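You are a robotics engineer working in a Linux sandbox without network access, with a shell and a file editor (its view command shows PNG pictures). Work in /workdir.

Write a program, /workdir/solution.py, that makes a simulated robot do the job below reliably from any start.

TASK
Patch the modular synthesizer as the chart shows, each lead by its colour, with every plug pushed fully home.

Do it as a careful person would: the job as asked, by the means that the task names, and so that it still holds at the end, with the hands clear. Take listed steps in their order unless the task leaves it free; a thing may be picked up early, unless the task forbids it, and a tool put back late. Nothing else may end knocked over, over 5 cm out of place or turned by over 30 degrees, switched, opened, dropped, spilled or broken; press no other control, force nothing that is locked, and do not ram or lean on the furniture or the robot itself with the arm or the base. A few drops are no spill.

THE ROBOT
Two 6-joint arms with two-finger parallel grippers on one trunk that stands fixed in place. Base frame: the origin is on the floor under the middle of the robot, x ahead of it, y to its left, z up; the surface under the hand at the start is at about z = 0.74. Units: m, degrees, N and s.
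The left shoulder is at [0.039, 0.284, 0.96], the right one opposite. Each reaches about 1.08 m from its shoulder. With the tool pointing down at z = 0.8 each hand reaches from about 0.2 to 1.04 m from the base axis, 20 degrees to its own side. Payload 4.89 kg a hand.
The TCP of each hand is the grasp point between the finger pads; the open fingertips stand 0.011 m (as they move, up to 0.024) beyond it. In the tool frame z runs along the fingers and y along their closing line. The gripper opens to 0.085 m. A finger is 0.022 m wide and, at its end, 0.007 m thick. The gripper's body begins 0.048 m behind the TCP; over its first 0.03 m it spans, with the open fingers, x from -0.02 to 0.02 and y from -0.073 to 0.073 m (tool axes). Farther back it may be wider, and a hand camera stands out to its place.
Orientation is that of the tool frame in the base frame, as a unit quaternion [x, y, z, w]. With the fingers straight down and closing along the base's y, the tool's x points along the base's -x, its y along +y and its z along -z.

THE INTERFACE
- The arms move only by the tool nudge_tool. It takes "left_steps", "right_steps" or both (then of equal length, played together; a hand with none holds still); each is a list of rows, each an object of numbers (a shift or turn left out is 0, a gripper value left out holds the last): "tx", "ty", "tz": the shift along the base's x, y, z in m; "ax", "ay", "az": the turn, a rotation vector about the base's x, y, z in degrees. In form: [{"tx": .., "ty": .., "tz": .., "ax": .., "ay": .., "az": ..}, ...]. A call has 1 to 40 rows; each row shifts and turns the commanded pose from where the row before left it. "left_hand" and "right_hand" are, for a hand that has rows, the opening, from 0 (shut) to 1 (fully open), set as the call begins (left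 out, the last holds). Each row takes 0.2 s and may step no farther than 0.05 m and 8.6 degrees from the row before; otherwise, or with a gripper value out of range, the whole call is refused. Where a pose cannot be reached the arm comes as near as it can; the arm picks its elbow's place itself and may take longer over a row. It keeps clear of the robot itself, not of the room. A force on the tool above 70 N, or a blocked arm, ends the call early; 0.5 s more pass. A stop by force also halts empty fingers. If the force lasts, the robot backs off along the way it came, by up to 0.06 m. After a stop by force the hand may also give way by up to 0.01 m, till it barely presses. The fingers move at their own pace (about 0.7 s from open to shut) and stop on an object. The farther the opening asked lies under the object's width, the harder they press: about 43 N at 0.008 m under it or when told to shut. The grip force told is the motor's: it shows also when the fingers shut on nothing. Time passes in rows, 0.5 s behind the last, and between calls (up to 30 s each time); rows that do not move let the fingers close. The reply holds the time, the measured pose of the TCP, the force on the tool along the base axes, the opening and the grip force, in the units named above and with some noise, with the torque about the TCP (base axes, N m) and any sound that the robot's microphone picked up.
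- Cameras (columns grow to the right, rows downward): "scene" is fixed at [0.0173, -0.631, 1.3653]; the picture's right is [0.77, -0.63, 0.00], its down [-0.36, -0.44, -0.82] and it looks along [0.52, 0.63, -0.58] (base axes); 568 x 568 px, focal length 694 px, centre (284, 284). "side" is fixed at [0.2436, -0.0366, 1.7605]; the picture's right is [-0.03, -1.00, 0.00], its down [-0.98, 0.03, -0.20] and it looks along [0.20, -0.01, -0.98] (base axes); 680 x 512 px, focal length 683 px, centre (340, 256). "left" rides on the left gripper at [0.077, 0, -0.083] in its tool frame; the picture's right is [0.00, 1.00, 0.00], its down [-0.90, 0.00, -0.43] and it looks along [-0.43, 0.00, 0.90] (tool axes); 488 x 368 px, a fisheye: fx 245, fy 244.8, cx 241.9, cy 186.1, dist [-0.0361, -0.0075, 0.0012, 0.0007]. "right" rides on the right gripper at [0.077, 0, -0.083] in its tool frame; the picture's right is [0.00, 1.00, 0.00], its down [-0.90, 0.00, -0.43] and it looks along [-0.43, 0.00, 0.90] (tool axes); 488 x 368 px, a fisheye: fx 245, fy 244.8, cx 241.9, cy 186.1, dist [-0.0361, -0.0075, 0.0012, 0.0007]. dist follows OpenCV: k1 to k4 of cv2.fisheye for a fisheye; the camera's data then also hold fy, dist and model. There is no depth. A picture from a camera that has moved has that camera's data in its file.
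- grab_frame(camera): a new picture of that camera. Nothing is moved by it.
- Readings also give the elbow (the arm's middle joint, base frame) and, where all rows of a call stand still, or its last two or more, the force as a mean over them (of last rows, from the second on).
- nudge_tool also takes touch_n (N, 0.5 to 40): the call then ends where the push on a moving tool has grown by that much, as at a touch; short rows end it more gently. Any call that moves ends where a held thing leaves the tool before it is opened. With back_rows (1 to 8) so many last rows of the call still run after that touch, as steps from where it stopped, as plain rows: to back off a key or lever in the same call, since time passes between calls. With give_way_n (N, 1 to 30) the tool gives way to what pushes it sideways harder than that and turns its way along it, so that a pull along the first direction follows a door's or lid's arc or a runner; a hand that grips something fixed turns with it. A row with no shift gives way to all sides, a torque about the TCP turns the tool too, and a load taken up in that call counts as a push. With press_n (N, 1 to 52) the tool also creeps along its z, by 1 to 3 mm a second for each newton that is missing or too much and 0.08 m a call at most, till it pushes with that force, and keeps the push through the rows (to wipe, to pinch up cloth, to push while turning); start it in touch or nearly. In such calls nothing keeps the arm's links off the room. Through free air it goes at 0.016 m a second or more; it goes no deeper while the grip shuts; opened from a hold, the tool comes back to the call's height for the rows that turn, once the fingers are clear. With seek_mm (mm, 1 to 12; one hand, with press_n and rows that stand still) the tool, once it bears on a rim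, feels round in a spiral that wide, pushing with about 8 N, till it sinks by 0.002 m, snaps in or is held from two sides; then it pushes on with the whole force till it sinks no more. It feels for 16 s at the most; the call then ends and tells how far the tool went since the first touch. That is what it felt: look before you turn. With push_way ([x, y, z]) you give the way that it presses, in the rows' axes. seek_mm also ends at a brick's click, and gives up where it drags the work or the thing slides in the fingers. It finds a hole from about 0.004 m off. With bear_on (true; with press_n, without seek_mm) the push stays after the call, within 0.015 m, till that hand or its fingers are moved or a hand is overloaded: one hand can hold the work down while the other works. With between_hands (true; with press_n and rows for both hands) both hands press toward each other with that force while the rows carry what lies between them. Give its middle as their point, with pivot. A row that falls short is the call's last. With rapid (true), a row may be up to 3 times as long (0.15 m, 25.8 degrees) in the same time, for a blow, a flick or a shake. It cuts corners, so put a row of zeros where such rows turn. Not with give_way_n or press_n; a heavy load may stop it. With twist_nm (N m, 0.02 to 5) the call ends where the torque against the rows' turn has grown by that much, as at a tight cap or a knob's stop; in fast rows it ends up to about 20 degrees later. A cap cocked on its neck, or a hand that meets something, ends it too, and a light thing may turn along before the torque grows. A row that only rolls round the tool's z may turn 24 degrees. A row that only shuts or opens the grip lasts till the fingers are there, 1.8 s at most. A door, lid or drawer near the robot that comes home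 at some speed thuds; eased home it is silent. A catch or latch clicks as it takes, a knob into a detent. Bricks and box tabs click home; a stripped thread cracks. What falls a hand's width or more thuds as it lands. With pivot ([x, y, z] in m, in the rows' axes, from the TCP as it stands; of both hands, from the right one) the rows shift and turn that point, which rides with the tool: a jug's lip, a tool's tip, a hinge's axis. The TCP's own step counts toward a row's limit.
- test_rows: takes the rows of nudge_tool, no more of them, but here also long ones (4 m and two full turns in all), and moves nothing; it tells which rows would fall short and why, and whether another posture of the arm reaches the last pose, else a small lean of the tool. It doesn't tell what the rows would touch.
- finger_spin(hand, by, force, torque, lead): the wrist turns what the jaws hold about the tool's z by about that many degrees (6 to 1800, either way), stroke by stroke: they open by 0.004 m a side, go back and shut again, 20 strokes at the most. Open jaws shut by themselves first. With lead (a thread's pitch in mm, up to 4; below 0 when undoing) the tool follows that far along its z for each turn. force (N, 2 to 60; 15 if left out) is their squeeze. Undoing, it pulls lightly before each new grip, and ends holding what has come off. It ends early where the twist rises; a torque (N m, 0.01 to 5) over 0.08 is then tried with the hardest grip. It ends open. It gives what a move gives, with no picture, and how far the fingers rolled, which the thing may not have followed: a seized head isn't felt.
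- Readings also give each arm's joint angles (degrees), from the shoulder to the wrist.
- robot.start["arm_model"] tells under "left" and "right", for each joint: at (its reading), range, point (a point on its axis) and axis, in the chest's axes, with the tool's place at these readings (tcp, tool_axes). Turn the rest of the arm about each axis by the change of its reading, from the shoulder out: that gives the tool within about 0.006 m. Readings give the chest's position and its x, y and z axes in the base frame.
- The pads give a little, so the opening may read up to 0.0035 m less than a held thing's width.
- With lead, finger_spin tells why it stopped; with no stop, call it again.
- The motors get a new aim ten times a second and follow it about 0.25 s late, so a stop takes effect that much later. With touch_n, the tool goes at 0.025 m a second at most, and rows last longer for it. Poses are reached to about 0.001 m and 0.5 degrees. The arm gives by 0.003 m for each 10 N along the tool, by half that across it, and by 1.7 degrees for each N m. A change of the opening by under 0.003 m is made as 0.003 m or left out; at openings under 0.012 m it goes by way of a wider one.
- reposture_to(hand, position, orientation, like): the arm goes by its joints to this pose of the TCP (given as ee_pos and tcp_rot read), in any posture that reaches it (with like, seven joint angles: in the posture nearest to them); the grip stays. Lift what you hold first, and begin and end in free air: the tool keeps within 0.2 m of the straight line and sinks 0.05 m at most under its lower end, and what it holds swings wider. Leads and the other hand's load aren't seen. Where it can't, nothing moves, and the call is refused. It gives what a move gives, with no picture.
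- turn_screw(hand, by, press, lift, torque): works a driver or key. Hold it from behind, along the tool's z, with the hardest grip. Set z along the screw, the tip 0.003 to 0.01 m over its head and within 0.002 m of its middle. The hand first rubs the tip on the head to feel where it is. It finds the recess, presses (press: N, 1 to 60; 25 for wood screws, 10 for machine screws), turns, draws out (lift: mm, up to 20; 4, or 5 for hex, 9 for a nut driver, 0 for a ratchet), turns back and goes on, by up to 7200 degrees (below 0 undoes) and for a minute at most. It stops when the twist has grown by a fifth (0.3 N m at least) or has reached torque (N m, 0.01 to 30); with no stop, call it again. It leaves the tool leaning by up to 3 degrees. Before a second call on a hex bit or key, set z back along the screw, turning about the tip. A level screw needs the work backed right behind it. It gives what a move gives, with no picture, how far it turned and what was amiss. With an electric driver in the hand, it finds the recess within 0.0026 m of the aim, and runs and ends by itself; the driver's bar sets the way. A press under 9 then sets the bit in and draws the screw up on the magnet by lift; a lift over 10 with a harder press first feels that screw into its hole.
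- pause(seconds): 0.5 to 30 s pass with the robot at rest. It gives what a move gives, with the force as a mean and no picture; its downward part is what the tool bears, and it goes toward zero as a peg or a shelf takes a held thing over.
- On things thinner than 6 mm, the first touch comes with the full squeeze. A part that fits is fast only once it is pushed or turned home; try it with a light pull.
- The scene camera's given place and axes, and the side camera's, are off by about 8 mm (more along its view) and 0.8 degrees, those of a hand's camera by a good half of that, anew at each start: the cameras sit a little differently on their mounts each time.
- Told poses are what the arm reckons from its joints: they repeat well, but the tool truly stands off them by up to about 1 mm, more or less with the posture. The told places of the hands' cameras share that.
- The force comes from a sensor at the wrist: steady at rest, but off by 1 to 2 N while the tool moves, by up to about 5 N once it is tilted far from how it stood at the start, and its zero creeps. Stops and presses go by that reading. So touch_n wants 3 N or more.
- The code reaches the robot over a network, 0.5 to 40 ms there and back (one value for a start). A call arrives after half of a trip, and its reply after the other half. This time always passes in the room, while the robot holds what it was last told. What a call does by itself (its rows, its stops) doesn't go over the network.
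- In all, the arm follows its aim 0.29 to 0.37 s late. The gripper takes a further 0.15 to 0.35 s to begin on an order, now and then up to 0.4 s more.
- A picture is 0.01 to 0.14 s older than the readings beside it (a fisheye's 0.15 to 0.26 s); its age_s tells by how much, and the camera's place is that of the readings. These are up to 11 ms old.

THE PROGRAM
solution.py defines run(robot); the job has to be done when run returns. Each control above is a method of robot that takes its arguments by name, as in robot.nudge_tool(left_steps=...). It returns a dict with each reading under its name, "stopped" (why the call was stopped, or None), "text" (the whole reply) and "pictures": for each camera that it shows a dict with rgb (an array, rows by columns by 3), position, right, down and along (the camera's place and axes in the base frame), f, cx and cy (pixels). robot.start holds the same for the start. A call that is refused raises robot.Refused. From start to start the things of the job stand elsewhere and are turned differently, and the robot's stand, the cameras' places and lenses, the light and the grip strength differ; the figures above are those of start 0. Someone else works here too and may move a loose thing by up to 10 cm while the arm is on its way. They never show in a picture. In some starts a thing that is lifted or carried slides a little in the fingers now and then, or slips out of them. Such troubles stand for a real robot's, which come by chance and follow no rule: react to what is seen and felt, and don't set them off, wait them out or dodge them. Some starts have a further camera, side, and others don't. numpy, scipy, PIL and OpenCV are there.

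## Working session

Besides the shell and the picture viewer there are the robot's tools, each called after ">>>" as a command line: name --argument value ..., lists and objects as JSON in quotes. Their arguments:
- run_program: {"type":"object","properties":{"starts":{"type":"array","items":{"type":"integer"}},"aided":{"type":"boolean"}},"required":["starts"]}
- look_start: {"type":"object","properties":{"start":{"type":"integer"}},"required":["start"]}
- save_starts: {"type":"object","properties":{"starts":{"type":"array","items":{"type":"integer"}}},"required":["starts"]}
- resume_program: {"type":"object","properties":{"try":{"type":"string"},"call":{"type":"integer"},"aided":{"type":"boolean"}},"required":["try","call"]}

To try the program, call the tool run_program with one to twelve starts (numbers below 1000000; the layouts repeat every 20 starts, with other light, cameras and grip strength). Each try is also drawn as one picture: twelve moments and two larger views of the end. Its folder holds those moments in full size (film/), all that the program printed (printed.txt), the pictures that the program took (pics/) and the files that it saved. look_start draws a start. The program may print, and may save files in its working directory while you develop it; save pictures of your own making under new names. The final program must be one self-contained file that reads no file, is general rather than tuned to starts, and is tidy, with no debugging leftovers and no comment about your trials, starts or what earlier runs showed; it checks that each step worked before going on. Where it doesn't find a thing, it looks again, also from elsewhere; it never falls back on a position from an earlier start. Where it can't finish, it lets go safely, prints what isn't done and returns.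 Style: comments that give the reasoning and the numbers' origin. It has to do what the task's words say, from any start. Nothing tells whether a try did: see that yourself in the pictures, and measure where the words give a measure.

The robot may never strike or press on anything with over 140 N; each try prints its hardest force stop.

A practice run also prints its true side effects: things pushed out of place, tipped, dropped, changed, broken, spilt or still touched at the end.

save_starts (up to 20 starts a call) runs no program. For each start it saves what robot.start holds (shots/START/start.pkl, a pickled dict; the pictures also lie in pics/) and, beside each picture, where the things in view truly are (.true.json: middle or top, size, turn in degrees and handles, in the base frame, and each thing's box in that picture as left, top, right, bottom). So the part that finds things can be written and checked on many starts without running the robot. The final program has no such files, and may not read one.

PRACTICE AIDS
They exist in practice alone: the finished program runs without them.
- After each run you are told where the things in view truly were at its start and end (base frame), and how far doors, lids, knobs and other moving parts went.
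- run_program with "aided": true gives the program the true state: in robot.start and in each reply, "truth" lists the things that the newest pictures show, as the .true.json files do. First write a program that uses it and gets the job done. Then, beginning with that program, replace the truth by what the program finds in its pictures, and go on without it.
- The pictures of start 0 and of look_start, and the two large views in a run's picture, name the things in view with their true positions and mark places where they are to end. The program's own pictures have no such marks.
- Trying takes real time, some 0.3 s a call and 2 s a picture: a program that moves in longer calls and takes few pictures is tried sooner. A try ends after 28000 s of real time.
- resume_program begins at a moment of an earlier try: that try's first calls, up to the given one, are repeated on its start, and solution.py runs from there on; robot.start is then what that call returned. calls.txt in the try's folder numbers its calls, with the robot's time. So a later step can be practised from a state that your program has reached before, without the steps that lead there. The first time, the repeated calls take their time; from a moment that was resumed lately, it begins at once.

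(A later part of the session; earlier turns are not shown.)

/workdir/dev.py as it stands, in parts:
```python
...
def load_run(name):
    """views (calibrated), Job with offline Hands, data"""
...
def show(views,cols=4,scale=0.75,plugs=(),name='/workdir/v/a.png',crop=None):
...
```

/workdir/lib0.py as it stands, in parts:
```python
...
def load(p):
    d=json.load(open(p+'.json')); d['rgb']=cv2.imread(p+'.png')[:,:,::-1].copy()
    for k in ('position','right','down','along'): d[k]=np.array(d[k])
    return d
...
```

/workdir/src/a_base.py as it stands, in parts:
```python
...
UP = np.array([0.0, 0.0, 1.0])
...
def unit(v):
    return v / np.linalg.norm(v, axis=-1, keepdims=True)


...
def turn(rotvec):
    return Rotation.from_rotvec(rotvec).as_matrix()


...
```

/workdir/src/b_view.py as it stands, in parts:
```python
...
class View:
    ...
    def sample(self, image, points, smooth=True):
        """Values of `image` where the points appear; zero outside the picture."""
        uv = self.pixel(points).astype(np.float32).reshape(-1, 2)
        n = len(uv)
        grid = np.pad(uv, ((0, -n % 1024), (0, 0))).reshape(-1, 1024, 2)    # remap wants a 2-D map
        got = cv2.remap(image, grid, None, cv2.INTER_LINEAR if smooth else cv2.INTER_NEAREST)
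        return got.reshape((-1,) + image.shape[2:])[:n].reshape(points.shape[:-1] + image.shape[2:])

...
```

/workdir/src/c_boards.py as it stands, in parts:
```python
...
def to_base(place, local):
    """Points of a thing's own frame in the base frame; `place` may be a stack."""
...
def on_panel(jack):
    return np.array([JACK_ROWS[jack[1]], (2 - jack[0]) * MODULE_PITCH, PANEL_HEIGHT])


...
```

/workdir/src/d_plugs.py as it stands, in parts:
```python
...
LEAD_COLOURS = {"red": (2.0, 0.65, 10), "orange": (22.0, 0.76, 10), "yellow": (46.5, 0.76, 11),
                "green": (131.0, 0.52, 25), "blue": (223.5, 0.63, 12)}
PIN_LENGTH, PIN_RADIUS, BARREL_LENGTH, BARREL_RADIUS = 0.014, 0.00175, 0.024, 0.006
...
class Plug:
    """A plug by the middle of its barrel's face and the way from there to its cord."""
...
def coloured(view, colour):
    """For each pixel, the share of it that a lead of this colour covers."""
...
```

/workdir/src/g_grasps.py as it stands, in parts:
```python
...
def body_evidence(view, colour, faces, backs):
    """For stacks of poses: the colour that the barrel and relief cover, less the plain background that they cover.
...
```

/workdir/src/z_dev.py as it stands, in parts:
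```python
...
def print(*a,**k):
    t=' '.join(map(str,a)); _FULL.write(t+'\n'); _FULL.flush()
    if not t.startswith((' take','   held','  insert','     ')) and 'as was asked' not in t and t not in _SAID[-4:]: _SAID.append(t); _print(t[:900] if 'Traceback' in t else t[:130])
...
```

```bash
cd /workdir; cat src/g_grasps.py src/z_dev.py; cat dev.py; cat resume.py; cat lg.py
```

```text
# --------------------------------------------------------------------- grasps
# A grasp is told by its slant, the angle from the fingers to the pin. At 45 degrees a lying
# plug can be taken from above and later stood upright without the hand touching the panel.

BEST_SLANT = 45
APPROACH = 0.045
PAD = np.array([[-0.011, finger_reach(0.012) - 0.038], [0.011, finger_reach(0.012)]])   # (x, z) of its corners


def plug_in_pads(slant, depth):
    """A plug in the tool frame: the pads' far corner `depth` beyond its axis, 3 mm of barrel left free."""
    a = np.radians(slant)
    pin, inward = np.array([np.sin(a), 0, np.cos(a)]), np.array([-np.cos(a), 0, np.sin(a)]) * np.sign(slant)
    corners = np.array([[x, 0, PAD[1, 1]] for x in PAD[:, 0]])
    deepest = corners[(corners @ inward).argmax()]
    # Fingers that lean back from the pin end up over the barrel's middle.
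    ahead = max(((corners - deepest) @ pin).max() + 0.004, 0.008)
    return Plug(deepest - depth * inward + ahead * pin, -pin), inward


def slant_of(plug):
    return np.degrees(np.arctan2(-plug.back[0], -plug.back[2]))


def fit_to_insert(plug):
    """Whether a plug, given in the tool frame, can be pushed home as it is held."""
    axis = (plug.face + np.arange(0.0005, BARREL_LENGTH, 0.001)[:, None] * plug.back)[:, ::2]
    gripped = 0.001 * ((axis > PAD[0]) & (axis < PAD[1])).all(1).sum()
    free = min((np.array([x, 0, PAD[1, 1]]) - plug.face) @ plug.back for x in PAD[:, 0])
    return 30 < slant_of(plug) < 58 and gripped > 0.006 and free > 0.001


def grasps(hands, hand, plug, wish, width):
    """The free grasps of a plug, best first, as (cost, pose, way in, plug as it will be held).

    `wish` is the best way in. A hand may also come in skewed, to keep its knuckles off a
    bottle: the closing pads turn the plug into line.
    """
    roll, skew = (np.radians(g).reshape(-1, 1) for g in np.meshgrid(np.arange(-90, 91, 15), np.arange(-20, 21, 10)))
    ways_in = turn(roll * plug.back) @ unit(wish - (wish @ plug.back) * plug.back)
    backs = turn(skew * ways_in) @ plug.back
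    frames = np.stack([backs, ways_in, np.cross(backs, ways_in)], -1)
    found = []
    for slant, awkward in ((BEST_SLANT, 0.0), (53, 0.2), (70, 1.0), (90, 1.0), (115, 1.3), (135, 1.6),
                           (-45, 1.6), (-90, 1.4), (-135, 1.8)):
        for depth in (0.011, 0.008, 0.005, 0.004):
            own, inward = plug_in_pads(slant, depth)
            axes = frames @ np.array([own.back, inward, np.cross(own.back, inward)])
            points = plug.middle - axes @ own.middle
            cost = awkward - 60 * depth + 0.6 * np.abs(roll[:, 0]) + np.abs(skew[:, 0])
            above_table = placed(finger_points(width), points, axes)[..., 2].min(1) > TABLE_Z
            found += [(cost[k], (points[k], axes[k]), ways_in[k], own) for k in np.flatnonzero(above_table)]
    found = sorted(found, key=lambda grasp: grasp[0])[:300]
    if not found:
        return []
    points, axes, ways_in = map(np.array, zip(*[pose + (way_in,) for _, pose, way_in, _ in found]))
    closed, near, outside = (hands.margins({hand: (points - out * ways_in, axes)}, width) for out in (0, 0.012, APPROACH))
    # The fingertips all but graze the table, so room to spare is rewarded a little way out.
    roomy = np.minimum(np.minimum(near, outside), 0.012)
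    free = [(grasp[0] - 50 * room,) + grasp[1:] for grasp, room, gap in zip(found, roomy, closed) if min(room, gap) > 0]
    return sorted(free, key=lambda grasp: grasp[0])


def upright(own, yaw, tip):
    """The tool pose, facing `yaw`, that stands a held plug upright with its tip at `tip`."""
    R = aim(yaw, slant_of(own))
    return tip - R @ own.tip, R


def body_evidence(view, colour, faces, backs):
    """For stacks of poses: the colour that the barrel and relief cover, less the plain background that they cover.

    Dark and hidden parts count neither way.
    """
    if ("body", colour) not in view.cache:
        share, clear = coloured(view, colour), cv2.dilate(view.free_range(), np.ones((3, 3))) > 0.3
        view.cache["body", colour] = (share - (1 - share) * ramp(view.rgb.max(-1), 0.4, 0.6) * clear).astype(np.float32)
    s, a = np.array([(s, a) for s in np.arange(0.001, 0.042, 0.002) for a in np.arange(-0.005, 0.006, 0.002)
                     if abs(a) < np.interp(s, [0.0239, 0.024, 0.035], [0.006, 0.0045, 0.0029])], np.float32).T[..., None]
    rounding = np.sqrt(1 - (a / BARREL_RADIUS) ** 2) * (2 * s / BARREL_LENGTH - 1) * (s < BARREL_LENGTH)
    across, along, bulge = picture_axes(view, faces, backs)
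    points = faces[:, None] + s * backs[:, None] + a * across[:, None] + rounding * (bulge * along)[:, None]
    length = np.abs((backs * along).sum(-1)) + 0.3 * bulge[:, 0] / BARREL_RADIUS
    distance = np.linalg.norm(faces + BARREL_LENGTH / 2 * backs - view.eye, axis=1)
    return length * (distance.mean() / distance) ** 2 * view.sample(view.cache["body", colour], points).mean(1)


def pin_evidence(view, faces, backs):
    """For stacks of poses: near 1 where the picture has an edge along each side of the bare metal pin."""
    if "slope" not in view.cache:
        down, right = np.gradient(np.log(cv2.GaussianBlur(view.rgb.mean(-1), (0, 0), 0.7) + 0.15))
        view.cache["slope"] = (np.dstack([right, down]) / (np.hypot(right, down) + 0.06)[..., None]).astype(np.float32)
    across = picture_axes(view, faces, backs)[0]
    axis = faces[:, None] - np.linspace(0.003, PIN_LENGTH - 0.002, 7)[:, None] * backs[:, None]
    along = unit(view.pixel(axis[:, 0]) - view.pixel(axis[:, -1]))[:, None]
    edges = []
    for side in (-PIN_RADIUS, PIN_RADIUS):
        slope = view.sample(view.cache["slope"], axis + side * across[:, None])
        edges.append(np.abs((slope * along[..., ::-1] * [1, -1]).sum(-1)) - np.abs((slope * along).sum(-1)))
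    return (np.minimum(*edges) + np.mean(edges, axis=0)).mean(1) / 2


def find_held(views, colour, hand, own):
    """A held plug in the tool frame, sought round where it was.

    It mostly slides and turns in the pads' plane, but the soft pads also let it lean a few
    degrees out of it. The fingers hide most of the barrel, so the pin settles where the tip is.
    """
    def poses(x):
        backs = turn(x[:, 3:4] * [0, 1, 0]) @ unit(own.back * [1, 0, 1]) + x[:, 4:] * [0, 1, 0]
        return own.middle * [1, 0, 1] + x[:, :3] - BARREL_LENGTH / 2 * backs, unit(backs)

    def score(x, pin_weight):
        faces, backs = poses(x)
        total = -0.01 * (x[:, 1] / 0.001) ** 2 - 0.01 * (x[:, 4] / 0.05) ** 2
        for view in views:
            p, R, _ = view.grippers[hand]
            placed_plugs = (p + faces @ R.T).astype(np.float32), (backs @ R.T).astype(np.float32)
            total += body_evidence(view, colour, *placed_plugs)
            if pin_weight:
                total += pin_weight * pin_evidence(view, *placed_plugs)
        return total

    rough, _ = search(lambda x: score(x, 0), np.zeros(5), (0.018, 0, 0.018, 1.0, 0), (0.003, 0.0004, 0.003, 0.2, 0.02))
    best, value = search(lambda x: score(x, 0.2), rough, (0.0036, 0, 0.0036, 0.36, 0.06), (0.0012, 0.001, 0.0012, 0.06, 0.06))
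    return Plug(*(v[0] for v in poses(best[None])), value / len(views))


# ---- development wrapper (never part of the final program)
_SAID=[]; _print=print; _FULL=open('log.txt','w')
def print(*a,**k):
    t=' '.join(map(str,a)); _FULL.write(t+'\n'); _FULL.flush()
    if not t.startswith((' take','   held','  insert','     ')) and 'as was asked' not in t and t not in _SAID[-4:]: _SAID.append(t); _print(t[:900] if 'Traceback' in t else t[:130])
import pickle as _pickle, time as _time, traceback as _tb
_LOG=[]; _CALLS=[None]; _LAST=[None]; _TRUTH=[None]
_look=Hands.look
TESTS_COUNT=1
class _Spy:
    def __init__(s,robot): s._r=robot; s.n=0; s.tests=0
    def __getattr__(s,k):
        v=getattr(s._r,k)
        if not callable(v) or k=='Refused': return v
        def f(*a,**kw):
            r=v(*a,**kw)
            if k=='test_rows':
                s.tests+=1; s.n+=TESTS_COUNT
                if TESTS_COUNT: _CALLS.append((k,kw,r))
                return r
            s.n+=1
            _CALLS.append((k,kw,{x:y for x,y in r.items() if x not in('pictures','truth')}))
            if k=='grab_frame': s.last=r; _TRUTH[0]=r.get('truth')
            elif r.get('stopped'): print('   [call %d stopped: %s]'%(s.n,r['stopped'].split(';')[0].replace('stopped in ','').replace('the force on the tool changed by as much','touch')))
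            if k!='grab_frame':
                h=[l for l in r['text'].split('\n') if l.startswith('heard')]
                if h and 'snap' not in h[0]: print('   [call %d %s]'%(s.n,h))
            return r
        return f
def _look2(self,hand):
    v=_look(self,hand); _LAST[0]=v; v.index=len(_LOG); v.truth=_TRUTH[0]
    pic=dict(self.robot.last['pictures'][hand]); pic['rgb']=cv2.imencode('.png',pic['rgb'])[1]
    _LOG.append(dict(hand=hand,picture=pic,grippers=v.grippers,links=v.links,truth=_TRUTH[0],call=self.robot.n,held=dict((h,(q.face,q.back)) for h,q in self.held.items())))
    return v
Hands.look=_look2
def _err(plug,colour,view):
    if not getattr(view,'truth',None): return ''
    c=plug.face+0.0105*plug.back
    T=[t for t in view.truth if t['name']==colour+' plug']
    if not T: return 'no truth'
    t=min(T,key=lambda t:np.linalg.norm(c-t['centre']))
    return 'err %s tilt %.0f/%s'%(((c-t['centre'])*1000).round(1),angle_between(plug.back,UP),t['tilt'])
def _wrap(cls,name,before=None,after=None):
    f=getattr(cls,name) if cls else globals()[name]
    def g(*a,**k):
        if before: before(*a,**k)
        r=f(*a,**k)
        if after: after(r,*a,**k)
        return r
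    if cls: setattr(cls,name,g)
    else: globals()[name]=g
_wrap(Job,'take',before=lambda s,hand,colour,plug,options,*a: print(' take c%d v%d'%(s.hands.robot.n,len(_LOG)),colour,hand,plug.face.round(3),'%.2f'%plug.score,_err(plug,colour,_LAST[0]),len(options) and 'cost %.2f slant %.0f skew %.0f'%(options[0][0],slant_of(options[0][3]),angle_between(options[0][1][1]@options[0][3].back,plug.back))))
_wrap(None,'find_held',after=lambda r,views,colour,hand,own: print('   held v%d'%views[0].index,hand[0],(r.face*1000).round(1),'slant %.0f lat %.0f s %.2f'%(slant_of(r),np.degrees(r.back[1]),r.score),_err(r.carried(*views[0].grippers[hand][:2]),colour,views[-1])))
_OLD=[None]
_wrap(Job,'track_synth',before=lambda s,views:_OLD.__setitem__(0,s.synth),after=lambda r,s,views: (s.synth is _OLD[0] or (abs(s.synth-_OLD[0])>[.002,.002,1]).any()) and print('   MOVED' if s.synth is not _OLD[0] else '   LOST','v%d'%views[0].index,((s.synth-_OLD[0])*[1000,1000,1]).round(1)))
_wrap(Job,'press',after=lambda r,s,hand,jack,rest: print('     %.1f mm'%(1000*(s.jack_top(jack)[2]-s.hands.held[hand].carried(*s.hands.pose(hand)).tip[2])),r))
_wrap(Job,'hold_down',after=lambda r,s,hand: print('   HOLD c%d'%s.hands.robot.n,s.hands.force(hand)))
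_wrap(None,'standing_proud',after=lambda r,views,colour,top: (print('     proud',colour,r),(r is None or r>0.0025) and print('   PROUD',colour,r,'v%d'%views[0].index)))
_wrap(Job,'insert',before=lambda s,hand,colour,jack: print('  insert c%d'%s.hands.robot.n,hand,jack,'yaw %.0f'%np.degrees(np.arctan2(-s.hands.aimed[hand][1][0,1],s.hands.aimed[hand][1][1,1]))))
_JOB=[]; _PATCH=[None]
_wrap(None,'read_chart',after=lambda r,*a:_PATCH.__setitem__(0,r))
def _arr(r,s,hand,goal):
    if not r:
        p,R=s.pose(hand); print('   [c%d short'%s.robot.n,[l[:200] for l in s.reading['text'].split('\n') if 'reach' in l],hand,'goal',goal[0].round(3),'z',goal[1][:,2].round(2),'off',((p-goal[0])*1000).round(),'%.1f deg'%np.degrees(Rotation.from_matrix(R@goal[1].T).magnitude()),'J',np.round(s.reading[hand+'_joint angles']),']')
_wrap(Hands,'arrived',after=_arr)
_wrap(Job,'__init__',after=lambda r,s,*a:_JOB.append(s))
_SNAPS=[]
def _snap(s,*a):
    H=s.hands
    _SNAPS.append((H.robot.n,dict(job={k:__import__('copy').deepcopy(v.__dict__ if k=='lettering' else v) for k,v in s.__dict__.items() if k!='hands'},aimed=dict(H.aimed),held={h:(q.face,q.back) for h,q in H.held.items()},heights=H.room.heights.astype(np.float16))))
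_wrap(Job,'advance',before=_snap)
_run=run
class _Stop(BaseException): pass
def _stop(): raise _Stop
def run(robot):
    t0=_time.process_time(); spy=_Spy(robot)
    if '_RESUME' in globals(): _resume(spy)
    try: _run(spy)
    except _Stop: pass
    except Exception: print('Traceback',_tb.format_exc()[-400:])
    j=_JOB[-1]
    _T=[(t['centre'][0],t['centre'][1],t['yaw']) for e in _LOG for t in e['truth'] or [] if 'synth' in t['name']]
    if _T and _T[0]!=_T[-1]: print('synth moved',(np.subtract(_T[-1],_T[0])*[1000,1000,1]).round())
    print('seated',len(j.seated),'pecks',sum(1 for l in open('log.txt') if l.endswith(('mm False\n','mm True\n'))),'takes',sum(1 for l in open('log.txt') if l.startswith(' take')))
    print('calls',spy.n,'cpu %.0f'%(_time.process_time()-t0))
    _pickle.dump(dict(snaps=_SNAPS,start={k:(v if k!='pictures' else {h:dict(v[h],rgb=v[h]['rgb'].shape) for h in HANDS}) for k,v in spy.start.items()},patch=_PATCH[0],calls=_CALLS,log=_LOG,lenses={h:(L.mount,L.gain) for h,L in j.hands.lenses.items()},synth=j.synth,chart=j.chart),open('views.pkl','wb'))

def _resume(spy):
    import base64,zlib
    d=_pickle.loads(zlib.decompress(base64.b64decode(_RESUME)))
    st=dict(d['start']); st['pictures']={h:dict(p,rgb=np.zeros(p['rgb'],np.uint8)) for h,p in st['pictures'].items()}
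    st.update({k:v for k,v in spy._r.start.items() if k!='pictures'}); spy.start=st; spy.n=d['call']; _CALLS.extend([None]*d['call']); _PATCH[0]=d['patch']
    def set_up(s,attempt):
        H=s.hands; s.__dict__.update(d['snap']['job']); H.aimed=d['snap']['aimed']; H.held={h:Plug(*x) for h,x in d['snap']['held'].items()}
        L=Lettering.__new__(Lettering); L.__dict__.update(s.lettering); s.lettering=L
        for h in HANDS: H.lenses[h].mount,H.lenses[h].gain=d['lenses'][h]
        r=H.room=Room.__new__(Room); r.synth=s.synth; r.heights=d['snap']['heights'].astype(float)
        r.distance=(ndimage.distance_transform_edt(np.arange(GRID_SHAPE[2])*CELL>r.heights[...,None])-0.5)*CELL
        s.mind_plugs(); return d['patch']
    Job.set_up=set_up
import pickle, glob, time, os, json
SRC=sorted(f for f in glob.glob('/workdir/src/*.py') if not os.path.basename(f).startswith(('dev','z_')))
exec(compile(''.join(open(f).read() for f in SRC),'src','exec'))
np.set_printoptions(precision=4,suppress=True,linewidth=160)
def load_views(path,lenses=None):
    log=pickle.load(open(path,'rb')); lenses=lenses or {}
    vs=[]
    for e in log:
        L=lenses.setdefault(e['hand'],None) or Lens(e['picture']); lenses[e['hand']]=L
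        v=View(e['hand'],e['picture'],L,e['grippers'],e['links']); v.truth=e.get('truth'); vs.append(v)
    return vs,lenses
def save(name,ims,cols):
    ims=[np.clip(i,0,255).astype(np.uint8) for i in ims]; ims=[i if i.ndim==3 else np.dstack([i]*3) for i in ims]
    H=max(i.shape[0] for i in ims); W=max(i.shape[1] for i in ims); rows=(len(ims)+cols-1)//cols
    M=np.zeros((rows*H,cols*W,3),np.uint8)
    for k,i in enumerate(ims): M[k//cols*H:k//cols*H+i.shape[0],k%cols*W:k%cols*W+i.shape[1]]=i
    cv2.imwrite(name,M[:,:,::-1])
def load_run(name):
    """views (calibrated), Job with offline Hands, data"""
    d=pickle.load(open(f'/workdir/runs/{name}/views.pkl','rb')); s=int(name.split('start')[1])%20
    class R: start=pickle.load(open(f'/workdir/shots/{s}/start.pkl','rb'))
    job=Job(R); job.synth,job.chart=d['synth'],d['chart']; lenses={}
    class LV(list):
        def __getitem__(self,k):
            if isinstance(k,slice): return [self[i] for i in range(*k.indices(len(self)))]
            e=list.__getitem__(self,k)
            if isinstance(e,dict):
                pic=dict(e['picture']); pic['rgb']=cv2.imdecode(pic['rgb'],1)
                if e['hand'] not in lenses:
                    L=lenses[e['hand']]=Lens(pic); L.mount,L.gain=d['lenses'][e['hand']]
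                v=View(e['hand'],pic,lenses[e['hand']],e['grippers'],e['links']); v.truth=e['truth']; v.call=e['call']; v.index=k%len(self)
                v.held={h:Plug(*x) for h,x in e['held'].items()}
                self[k]=v; return v
            return e
    job.calls=d.get('calls')
    return LV(d['log']),job
def put(job,view):
    job.hands.aimed={h:g[:2] for h,g in view.grippers.items()}
    for h,g in view.grippers.items():
        job.hands.reading[h+'_width']=g[2]; job.hands.reading[h+'_ee_pos']=g[0]; job.hands.reading[h+'_tcp_rot']=Rotation.from_matrix(g[1]).as_quat()
    job.hands.held=dict(view.held)
def show(views,cols=4,scale=0.75,plugs=(),name='/workdir/v/a.png',crop=None):
    ims=[]
    for v in views:
        im=np.clip(v.rgb*125,0,255).astype(np.uint8); off=np.zeros(2)
        if crop is not None:
            c=np.round(v.pixel(np.array(crop[0]))); im=cv2.getRectSubPix(im,(crop[1],)*2,tuple(map(float,c))); off=c-(crop[1]-1)/2
        im=cv2.resize(im,None,fx=scale,fy=scale,interpolation=cv2.INTER_AREA if scale<1 else cv2.INTER_CUBIC)
        for q in plugs:
            ac,al,b=picture_axes(v,q.face,q.back)
            for P in [q.tip,q.face]+[q.face+s*q.back+k*r*ac for s,r in OUTLINE for k in (-1,1)]:
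                cv2.circle(im,tuple(int(round(x)) for x in (v.pixel(P)-off+0.5)*scale-0.5),1,(0,255,255),-1)
        cv2.putText(im,'%d%s'%(v.index,v.hand[0]),(4,16),0,0.5,(255,255,0),1); ims.append(im)
    save(name,ims,cols)
def why(H,hand,pose,width):
    p,R=pose; j,l=H.arms[hand].solve(p[None],R[None])
    g=placed(gripper_spheres(width),p,R); t=placed(finger_points(width),p,R)
    a,b,c=H.room_for(g),H.room_for(np.nan_to_num(l[0])),H.room_for(t)
    print('joints',j[0].round(),'gripper %.4f #%d'%(a.min(),a.argmin()),g[a.argmin()],'links %.4f #%d'%(b.min(),b.argmin()),'tips %.4f'%c.min(),'all',H.margins({hand:(p[None],R[None])},width))
def err(plug,colour,view):
    c=plug.face+0.0105*plug.back
    T=[t for t in view.truth if t['name']==colour+' plug']
    if not T: return 'no truth'
    t=min(T,key=lambda t:np.linalg.norm(c-t['centre']))
    return 'err %s tilt %.0f/%s'%(((c-t['centre'])*1000).round(1),angle_between(plug.back,UP),t['tilt'])
"""resume.py RUN [CALL [extra.py]]: list snapshots, or build a dev solution.py that goes on from the snapshot at CALL"""
import sys,pickle,base64,zlib,os
d=pickle.load(open(f'/workdir/runs/{sys.argv[1]}/views.pkl','rb'))
if len(sys.argv)<3:
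    print([(n,len(s['job']['seated']),''.join(h[0] for h in s['held'])) for n,s in d['snaps']]); sys.exit()
call=int(sys.argv[2]); snap=[s for n,s in d['snaps'] if n==call][-1]
blob=base64.b64encode(zlib.compress(pickle.dumps(dict(start={k:v for k,v in d['start'].items() if k!='truth'},call=call,snap=snap,patch=d['patch'],lenses=d['lenses'])))).decode()
os.system('cd /workdir && ./build.sh dev')
open('/workdir/solution.py','a').write(f'\n_RESUME="{blob}"\n'+(open(sys.argv[3]).read() if len(sys.argv)>3 else ''))
"""lg.py RUN [from [to]]: compact log"""
import sys,re
L=open(f'/workdir/runs/{sys.argv[1]}/log.txt').read().split('\n'); out=[]
for l in L:
    m=re.match(r' +(-?[\d.]+) mm (True|False)',l)
    if m: out[-1]+=' '+m[1]+('!' if m[2]=='True' else '')
    elif out and l==out[-1]: continue
    elif not l.startswith(('  File','    ~','    try','    job','    raise','         ~')): out.append(re.sub(r' +',' ',l).replace('before err','b'))
a=int(sys.argv[2]) if len(sys.argv)>2 else 0; b=int(sys.argv[3]) if len(sys.argv)>3 else None
for k,l in list(enumerate(out))[a:b]: print(k,l[:200])
```

```bash
cd /workdir; ls runs | tail -8; python3 lg.py 028_start6 | grep -n -i "proud" | head -40; cat > t8.py <<'E'
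exec(open('dev.py').read())
vs,job=load_run('028_start6')
show([vs[k] for k in range(129,133)],2,1.6)
for k in range(123,134): print(k,vs[k].hand,vs[k].call,vs[k].eye)
E
python3 t8.py
```

```text
022_start5
023_start1
024_start1
025_start1
026_start3
027_start3
028_start3
028_start6
56:55  proud red -0.0005
57:56  proud red 0.002
58:57  proud blue None
59:58  PROUD blue None v129
60:59  proud blue 0.0005
61:60  proud green None
62:61  PROUD green None v129
63:62  proud green 0.0024999999999999996
64:63  proud orange 0.0005
65:64  proud orange 0.0005
66:65  proud yellow 0.001
67:66  proud yellow 0.0005
107:106  proud red 0.001
108:107  proud red 0.002
109:108  proud blue -0.0015
110:109  proud orange 0.001
111:110  proud orange 0.0005
112:111  proud yellow 0.0005
113:112  proud yellow 0.0
114:113  proud green None
115:114  PROUD green None v177
116:115  proud green 0.001
133:132  proud red 0.0005
134:133  proud red 0.0015000000000000005
135:134  proud blue -0.001
136:135  proud orange 0.0005
137:136  proud orange 0.0005
138:137  proud yellow 0.001
139:138  proud yellow -0.0005
140:139  proud green None
141:140  PROUD green None v199
142:141  proud green 0.0005
123 left 685 [0.4178 0.6692 1.1665]
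124 right 686 [ 0.4181 -0.6693  1.1702]
125 left 691 [0.4352 0.2776 1.1509]
126 right 692 [ 0.4383 -0.2775  1.1555]
127 left 697 [0.3501 0.1673 1.1491]
128 right 698 [ 0.3499 -0.1678  1.1531]
129 left 703 [0.372  0.2282 0.963 ]
130 left 706 [0.339  0.0397 0.9631]
131 right 711 [ 0.3595 -0.1089  0.9669]
132 right 714 [0.3384 0.0837 0.9671]
133 left 763 [0.4089 0.1843 1.1149]
```

View /workdir/v/a.png

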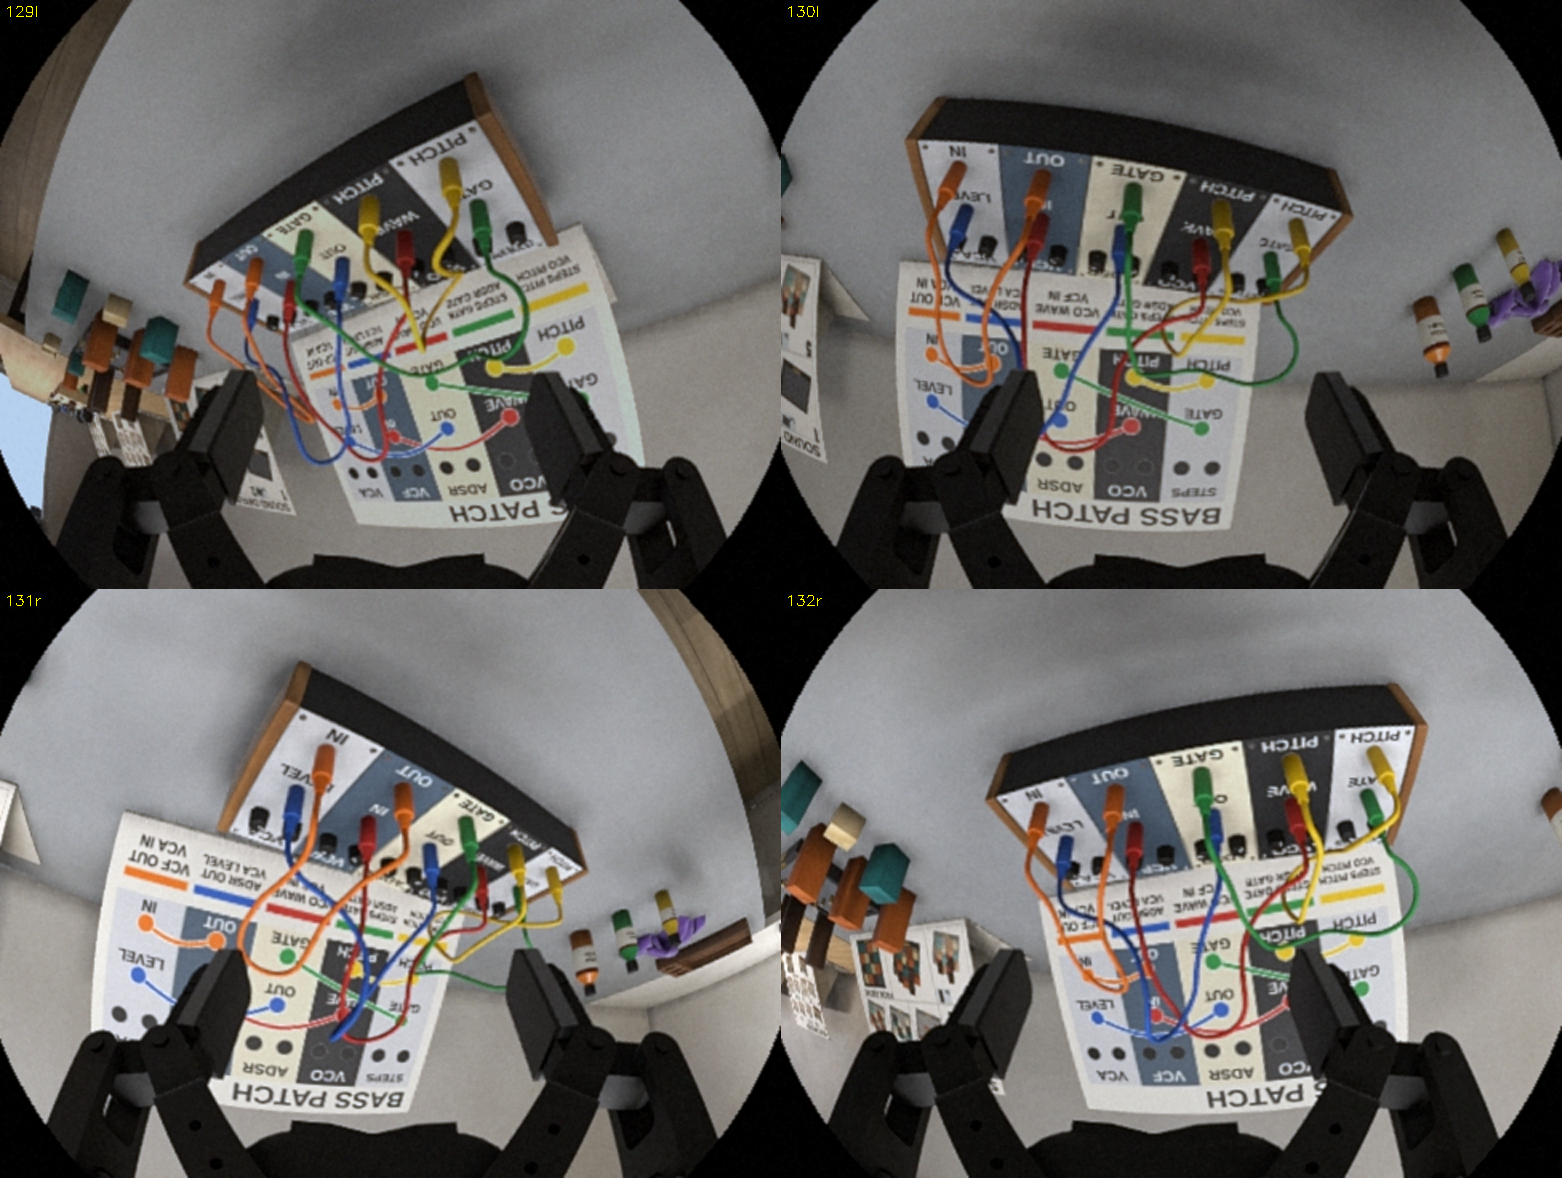

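```bash
cd /workdir; cat > t8.py <<'E'
exec(open('dev.py').read())
vs,job=load_run('028_start6')
V=[vs[k] for k in range(129,133)]
T=[t for t in V[0].truth if 'synth' in t['name']]; print(T, job.synth)
place=np.array([T[0]['centre'][0],T[0]['centre'][1],T[0]['yaw']])
patch=dict(yellow=[(0,'front'),(1,'front')],green=[(0,'rear'),(2,'front')],red=[(1,'rear'),(3,'rear')],blue=[(2,'rear'),(4,'rear')],orange=[(3,'front'),(4,'front')])
d=pickle.load(open('runs/028_start6/views.pkl','rb'))
print([(n,s['job']['synth']) for n,s in d['snaps'] if 600<n<800])
place=[s['job']['synth'] for n,s in d['snaps'] if n>714][0]
lifts = np.arange(-0.003, PIN_LENGTH, 0.0005)
P=[]
for c,js in patch.items():
  for j in js:
    top=to_base(place,on_panel(j)); P.append(Plug(top,UP))
    faces, backs = top + lifts[:, None] * UP, np.tile(UP, (len(lifts), 1))
    S=[body_evidence(v,c,faces,backs) for v in V]
    print(c,j,[(round(float(s.max()),2),round(1000*lifts[s.argmax()],1)) for s in S])
show(V,2,3,plugs=P,crop=(to_base(place,[-0.02,0,0.06]),280))
E
python3 t8.py
```

```text
[{'name': 'modular synthesizer', 'centre': [0.551, 0.055, 0.772], 'size': [0.3, 0.134, 0.064], 'yaw': -92.0, 'tilt': 0, 'foot_top_z': [0.74, 0.804]}] [ 0.5136  0.0366 14.5942]
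[(612, array([ 0.5502,  0.0547, -2.0355])), (616, array([ 0.5496,  0.0549, -1.7615])), (639, array([ 0.5496,  0.0549, -1.7615])), (659, array([ 0.5496,  0.0548, -1.684 ])), (714, array([ 0.5495,  0.0549, -1.8098])), (716, array([ 0.5495,  0.0549, -1.8098])), (718, array([ 0.5495,  0.0549, -1.8098])), (720, array([ 0.5495,  0.0549, -1.8098])), (722, array([ 0.5495,  0.0549, -1.8098])), (724, array([ 0.5495,  0.0549, -1.8098])), (726, array([ 0.5495,  0.0549, -1.8098])), (728, array([ 0.5495,  0.0549, -1.8098])), (730, array([ 0.5495,  0.0549, -1.8098])), (737, array([ 0.5495,  0.0549, -1.8098])), (755, array([ 0.5495,  0.0549, -1.8098])), (781, array([ 0.5495,  0.0549, -1.8098]))]
yellow (0, 'front') [(0.48, np.float64(0.5)), (0.51, np.float64(1.0)), (0.51, np.float64(1.0)), (0.53, np.float64(1.0))]
yellow (1, 'front') [(0.63, np.float64(0.0)), (0.69, np.float64(0.5)), (0.57, np.float64(0.0)), (0.64, np.float64(1.5))]
green (0, 'rear') [(0.47, np.float64(1.5)), (0.24, np.float64(-0.5)), (-0.73, np.float64(-3.0)), (0.19, np.float64(-1.5))]
green (2, 'front') [(0.23, np.float64(1.5)), (0.2, np.float64(-1.5)), (0.35, np.float64(4.0)), (0.22, np.float64(-0.5))]
red (1, 'rear') [(0.65, np.float64(-2.5)), (0.74, np.float64(1.5)), (0.25, np.float64(0.5)), (0.46, np.float64(1.0))]
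red (3, 'rear') [(0.29, np.float64(3.5)), (0.51, np.float64(0.5)), (0.45, np.float64(1.0)), (0.52, np.float64(2.5))]
blue (2, 'rear') [(0.41, np.float64(2.0)), (0.12, np.float64(-1.5)), (0.46, np.float64(3.5)), (-0.25, np.float64(-2.0))]
blue (4, 'rear') [(-0.45, np.float64(-3.0)), (0.46, np.float64(0.5)), (0.55, np.float64(2.0)), (0.35, np.float64(-2.0))]
orange (3, 'front') [(0.42, np.float64(0.0)), (0.54, np.float64(1.0)), (0.47, np.float64(2.0)), (0.47, np.float64(0.5))]
orange (4, 'front') [(0.54, np.float64(0.0)), (0.49, np.float64(0.5)), (0.48, np.float64(0.5)), (0.55, np.float64(1.5))]
```

View /workdir/v/a.png

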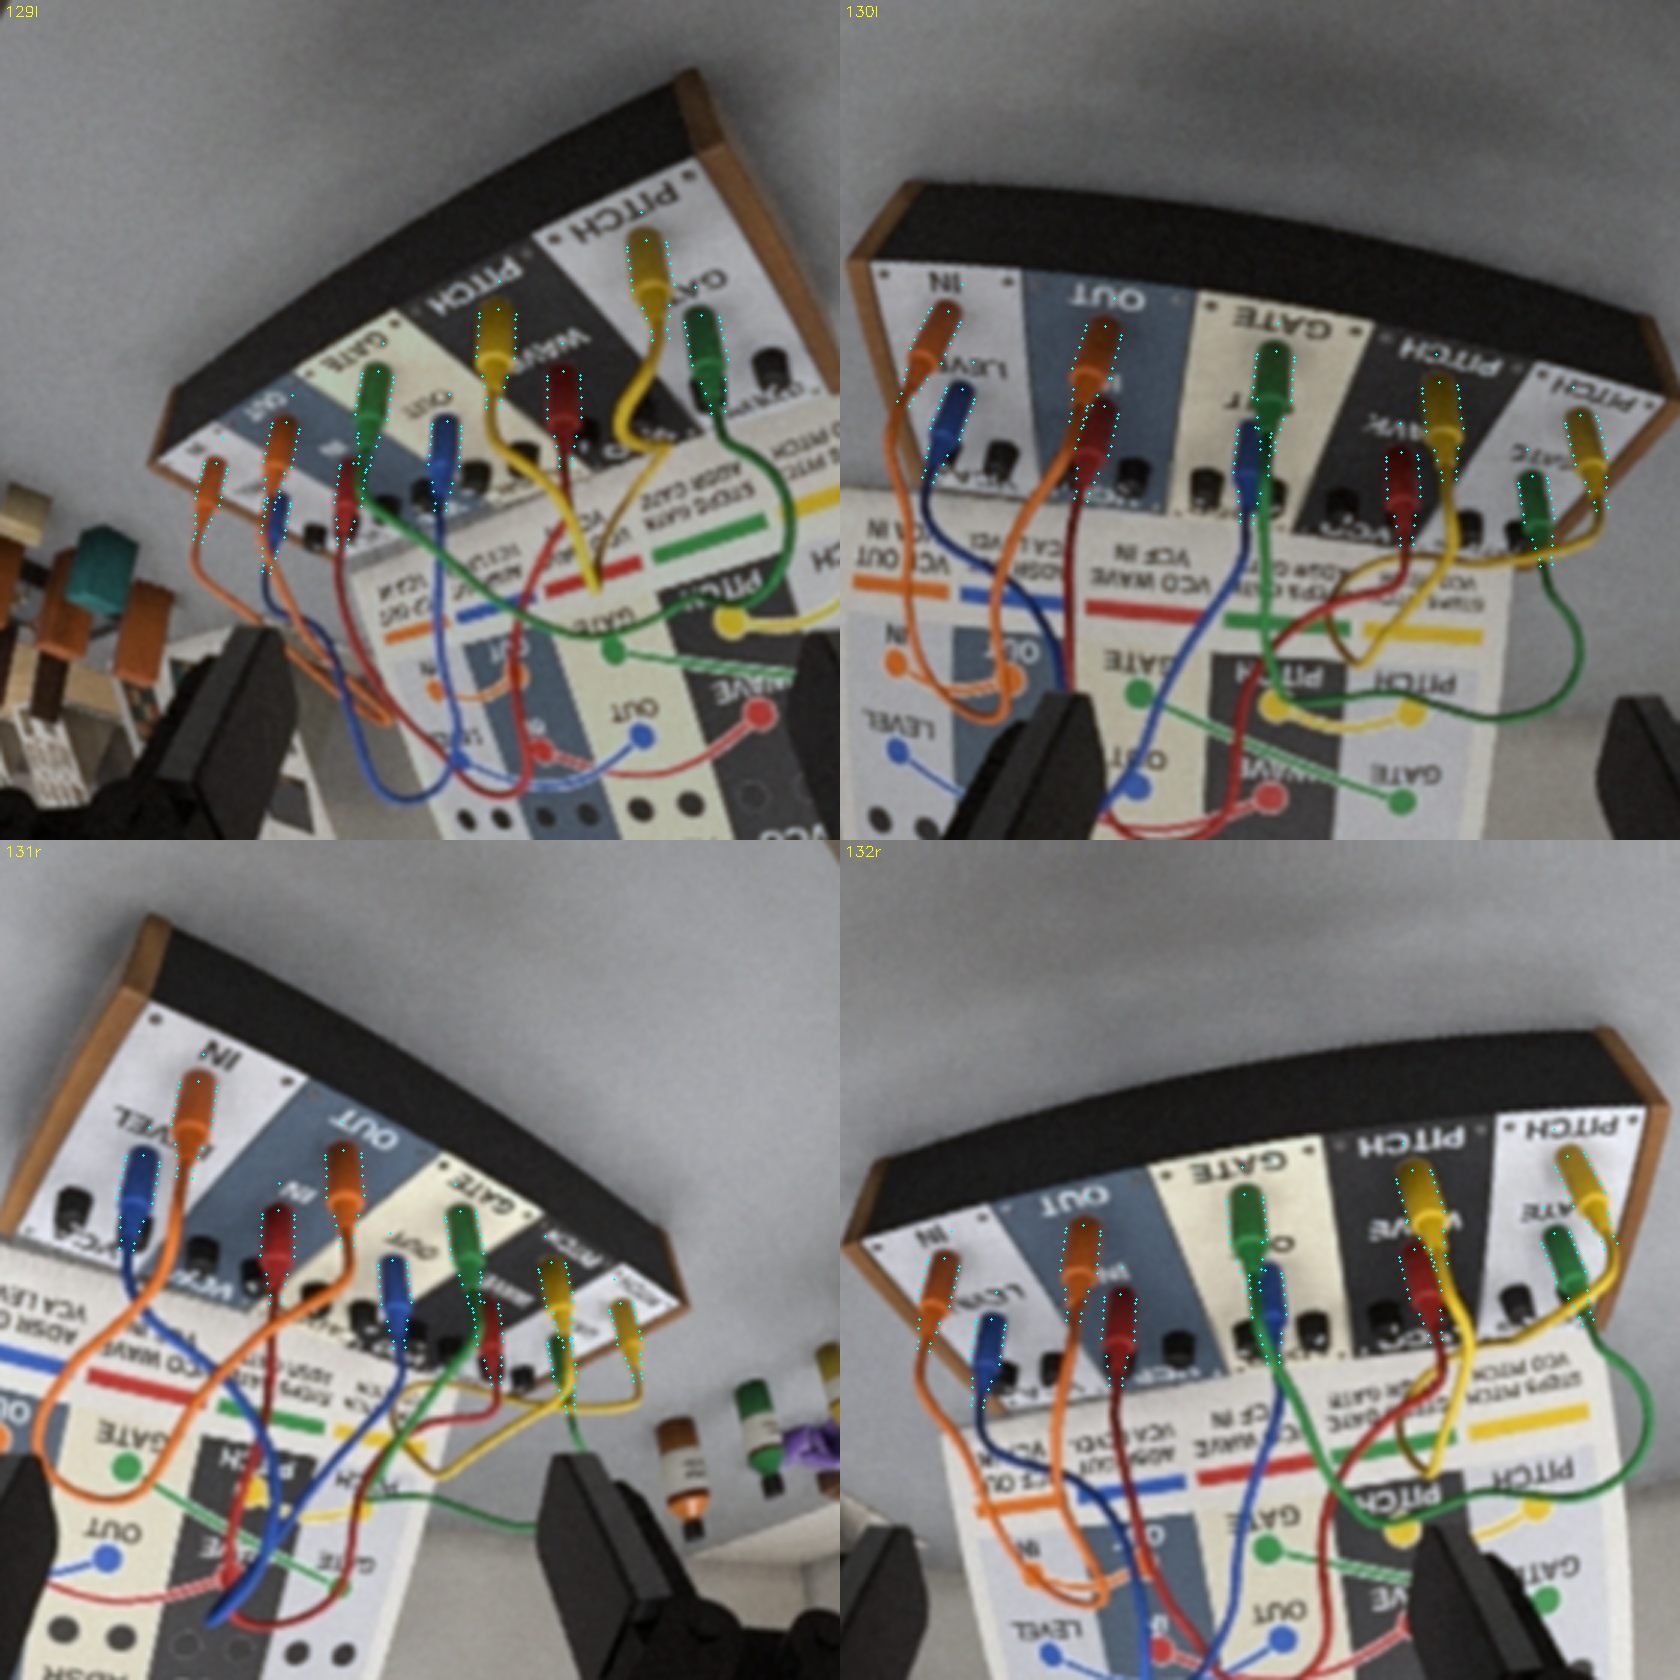

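```bash
cd /workdir; cat > t8.py <<'E'
exec(open('dev.py').read())
def foot(view,colour,jack_top):
    lifts = np.arange(-0.009, 0.019, 0.0005)
    toward = unit((view.eye - jack_top) * [1, 1, 0])
    line = jack_top + BARREL_RADIUS * turn(np.outer([-0.35, 0, 0.35], UP)) @ toward + lifts[:, None, None] * UP
    shares = {c: view.sample(coloured(view, c), line).mean(1) for c in LEAD_COLOURS}
    own = shares.pop(colour)
    steps = np.convolve(own, np.repeat([0.1, -0.1], 10), "valid")
    k = steps.argmax()
    other=np.max(list(shares.values()),0)[k:k+10].mean()
    return round(float(1000*(lifts[k+10]-0.00025)),1), round(float(steps[k]),2), round(float(other),2)
patch=dict(yellow=[(0,'front'),(1,'front')],green=[(0,'rear'),(2,'front')],red=[(1,'rear'),(3,'rear')],blue=[(2,'rear'),(4,'rear')],orange=[(3,'front'),(4,'front')])
vs,job=load_run('028_start6')
d=pickle.load(open('runs/028_start6/views.pkl','rb'))
for a in (129,177):
  V=[vs[k] for k in range(a,a+4)]
  place=[s['job']['synth'] for n,s in d['snaps'] if n>=V[-1].call][0]
  for c,js in patch.items():
    for j in js:
      top=to_base(place,on_panel(j))
      print(c,j,[foot(v,c,top) for v in V])
E
python3 t8.py
```

```text
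yellow (0, 'front') [(1.3, 0.64, 0.0), (1.8, 0.69, 0.01), (1.8, 0.71, 0.01), (1.8, 0.74, 0.01)]
yellow (1, 'front') [(0.8, 0.64, 0.02), (1.3, 0.68, 0.04), (1.3, 0.61, 0.01), (1.8, 0.64, 0.03)]
green (0, 'rear') [(2.3, 0.58, 0.01), (2.3, 0.63, 0.0), (4.8, 0.23, 0.3), (2.3, 0.69, 0.01)]
green (2, 'front') [(3.3, 0.74, 0.0), (5.8, 0.49, 0.0), (3.8, 0.73, 0.01), (3.8, 0.71, 0.01)]
red (1, 'rear') [(0.8, 0.63, 0.02), (0.8, 0.65, 0.03), (0.8, 0.29, 0.18), (1.3, 0.59, 0.21)]
red (3, 'rear') [(2.3, 0.29, 0.18), (1.8, 0.71, 0.08), (2.3, 0.74, 0.1), (2.3, 0.79, 0.05)]
blue (2, 'rear') [(2.3, 0.66, 0.03), (6.3, 0.28, 0.26), (2.8, 0.7, 0.04), (8.3, 0.31, 0.14)]
blue (4, 'rear') [(5.3, 0.42, 0.09), (1.8, 0.57, 0.0), (2.3, 0.63, 0.0), (1.8, 0.62, 0.0)]
orange (3, 'front') [(1.3, 0.72, 0.14), (2.3, 0.78, 0.11), (2.3, 0.74, 0.15), (2.3, 0.76, 0.14)]
orange (4, 'front') [(0.8, 0.75, 0.03), (1.3, 0.72, 0.03), (2.3, 0.73, 0.06), (1.8, 0.75, 0.03)]
yellow (0, 'front') [(1.3, 0.61, 0.02), (1.3, 0.71, 0.0), (2.3, 0.69, 0.01), (0.8, 0.72, 0.01)]
yellow (1, 'front') [(1.3, 0.67, 0.04), (0.8, 0.63, 0.01), (1.3, 0.6, 0.01), (0.3, 0.61, 0.01)]
green (0, 'rear') [(1.8, 0.62, 0.01), (1.8, 0.66, 0.0), (5.8, 0.19, 0.24), (1.8, 0.67, 0.01)]
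green (2, 'front') [(4.3, 0.63, 0.0), (4.8, 0.65, 0.0), (4.8, 0.75, 0.0), (4.3, 0.61, 0.0)]
red (1, 'rear') [(1.8, 0.64, 0.02), (0.8, 0.66, 0.01), (12.8, 0.74, 0.34), (1.8, 0.49, 0.2)]
red (3, 'rear') [(1.8, 0.75, 0.08), (1.3, 0.64, 0.08), (3.3, 0.78, 0.09), (1.8, 0.79, 0.09)]
blue (2, 'rear') [(2.3, 0.64, 0.04), (12.8, 0.37, 0.04), (2.8, 0.72, 0.04), (13.8, 0.63, 0.68)]
blue (4, 'rear') [(3.3, 0.4, 0.1), (2.3, 0.55, 0.0), (2.8, 0.62, 0.0), (1.3, 0.58, 0.0)]
orange (3, 'front') [(1.3, 0.7, 0.13), (2.3, 0.73, 0.16), (2.8, 0.79, 0.17), (1.8, 0.77, 0.12)]
orange (4, 'front') [(0.8, 0.73, 0.03), (1.3, 0.74, 0.04), (2.3, 0.69, 0.02), (1.3, 0.73, 0.06)]
```

```bash
cd /workdir; cat > t8.py <<'E'
exec(open('dev.py').read())
def foot(view,colour,jack_top):
    lifts = np.arange(-0.006, 0.0201, 0.00025)
    toward = unit((view.eye - jack_top) * [1, 1, 0])
    line = jack_top + BARREL_RADIUS * turn(np.outer([-0.35, 0, 0.35], UP)) @ toward + lifts[:, None, None] * UP
    rgb=view.sample(view.rgb,line).mean(1)
    own=view.sample(coloured(view,colour),line).mean(1)
    others=np.max([view.sample(coloured(view, c), line).mean(1) for c in LEAD_COLOURS if c!=colour],0)
    if own[lifts>0.012].mean()<0.6 or others.max()>0.45: return None
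    barrel=np.median(rgb[lifts>0.012],0); panel=rgb[(lifts<-0.002)&(lifts>-0.004)].mean(0)
    share=np.clip((rgb-panel)@(barrel-panel)/((barrel-panel)@(barrel-panel)),0,1)
    k=np.cumsum(share-0.5).argmin()
    return round(float(1000*lifts[k]),1)
patch=dict(yellow=[(0,'front'),(1,'front')],green=[(0,'rear'),(2,'front')],red=[(1,'rear'),(3,'rear')],blue=[(2,'rear'),(4,'rear')],orange=[(3,'front'),(4,'front')])
vs,job=load_run('028_start6')
d=pickle.load(open('runs/028_start6/views.pkl','rb'))
for a in (129,177):
  V=[vs[k] for k in range(a,a+4)]
  place=[s['job']['synth'] for n,s in d['snaps'] if n>=V[-1].call][0]
  for c,js in patch.items():
    for j in js:
      top=to_base(place,on_panel(j))
      T=min([t for v in V for t in v.truth if t['name']==c+' plug'],key=lambda t:np.linalg.norm(t['centre']-top))
      print(c,j,[foot(v,c,top) for v in V],T['centre'],(np.array(T['centre'])-top)*1000)
E
python3 t8.py
```

```text
yellow (0, 'front') [0.5, 0.8, 0.5, 0.8] [0.509, 0.168, 0.802] [ 0.4162 -0.2434 10.5   ]
yellow (1, 'front') [3.8, 1.0, 6.3, 2.8] [0.507, 0.112, 0.803] [ 0.1847 -0.2714 11.5   ]
green (0, 'rear') [0.5, 1.0, None, 1.0] [0.549, 0.167, 0.803] [ 0.4361  0.0198 11.5   ]
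green (2, 'front') [0.3, 1.3, 0.8, 1.0] [0.505, 0.056, 0.803] [-0.0468 -0.2993 11.5   ]
red (1, 'rear') [0.0, -1.0, None, -2.0] [0.547, 0.111, 0.803] [ 0.2046 -0.0081 11.5   ]
red (3, 'rear') [None, -0.7, 0.5, -1.0] [0.544, -0.001, 0.803] [ 0.7417 -0.064  11.5   ]
blue (2, 'rear') [0.3, None, 1.0, None] [0.546, 0.055, 0.803] [ 0.9732 -0.0361 11.5   ]
blue (4, 'rear') [None, 0.5, 1.0, 0.8] [0.542, -0.057, 0.803] [ 0.5102 -0.0919 11.5   ]
orange (3, 'front') [0.8, 0.8, 1.0, 0.8] [0.504, 0.0, 0.803] [ 0.7218 -0.3272 11.5   ]
orange (4, 'front') [-0.5, 0.5, 1.3, 0.5] [0.502, -0.056, 0.802] [ 0.4903 -0.3552 10.5   ]
yellow (0, 'front') [0.0, 0.0, 0.8, -0.2] [0.443, 0.134, 0.803] [-0.7316 -0.5058 11.5   ]
yellow (1, 'front') [3.0, 0.8, 4.3, 2.5] [0.457, 0.08, 0.803] [-0.6423 -0.2611 11.5   ]
green (0, 'rear') [0.3, 0.5, None, 0.3] [0.482, 0.144, 0.803] [-0.4779 -0.442  11.5   ]
green (2, 'front') [0.3, 0.5, 0.8, 0.3] [0.472, 0.026, 0.803] [ 0.4469 -0.0163 11.5   ]
red (1, 'rear') [0.8, 0.3, None, -1.7] [0.496, 0.09, 0.803] [-0.3886 -0.1973 11.5   ]
red (3, 'rear') [1.0, -1.2, 0.5, -0.7] [0.524, -0.018, 0.803] [-0.21    0.2922 11.5   ]
blue (2, 'rear') [None, None, 1.3, None] [0.51, 0.036, 0.803] [-0.2993  0.0475 11.5   ]
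blue (4, 'rear') [0.3, 0.0, 1.5, -0.2] [0.539, -0.072, 0.803] [ 0.8792  0.5369 11.5   ]
orange (3, 'front') [0.8, 0.5, 1.0, 0.3] [0.486, -0.028, 0.803] [ 0.5362  0.2284 11.5   ]
orange (4, 'front') [-0.2, 0.3, 1.3, 0.0] [0.5, -0.082, 0.803] [ 0.6255  0.4732 11.5   ]
```

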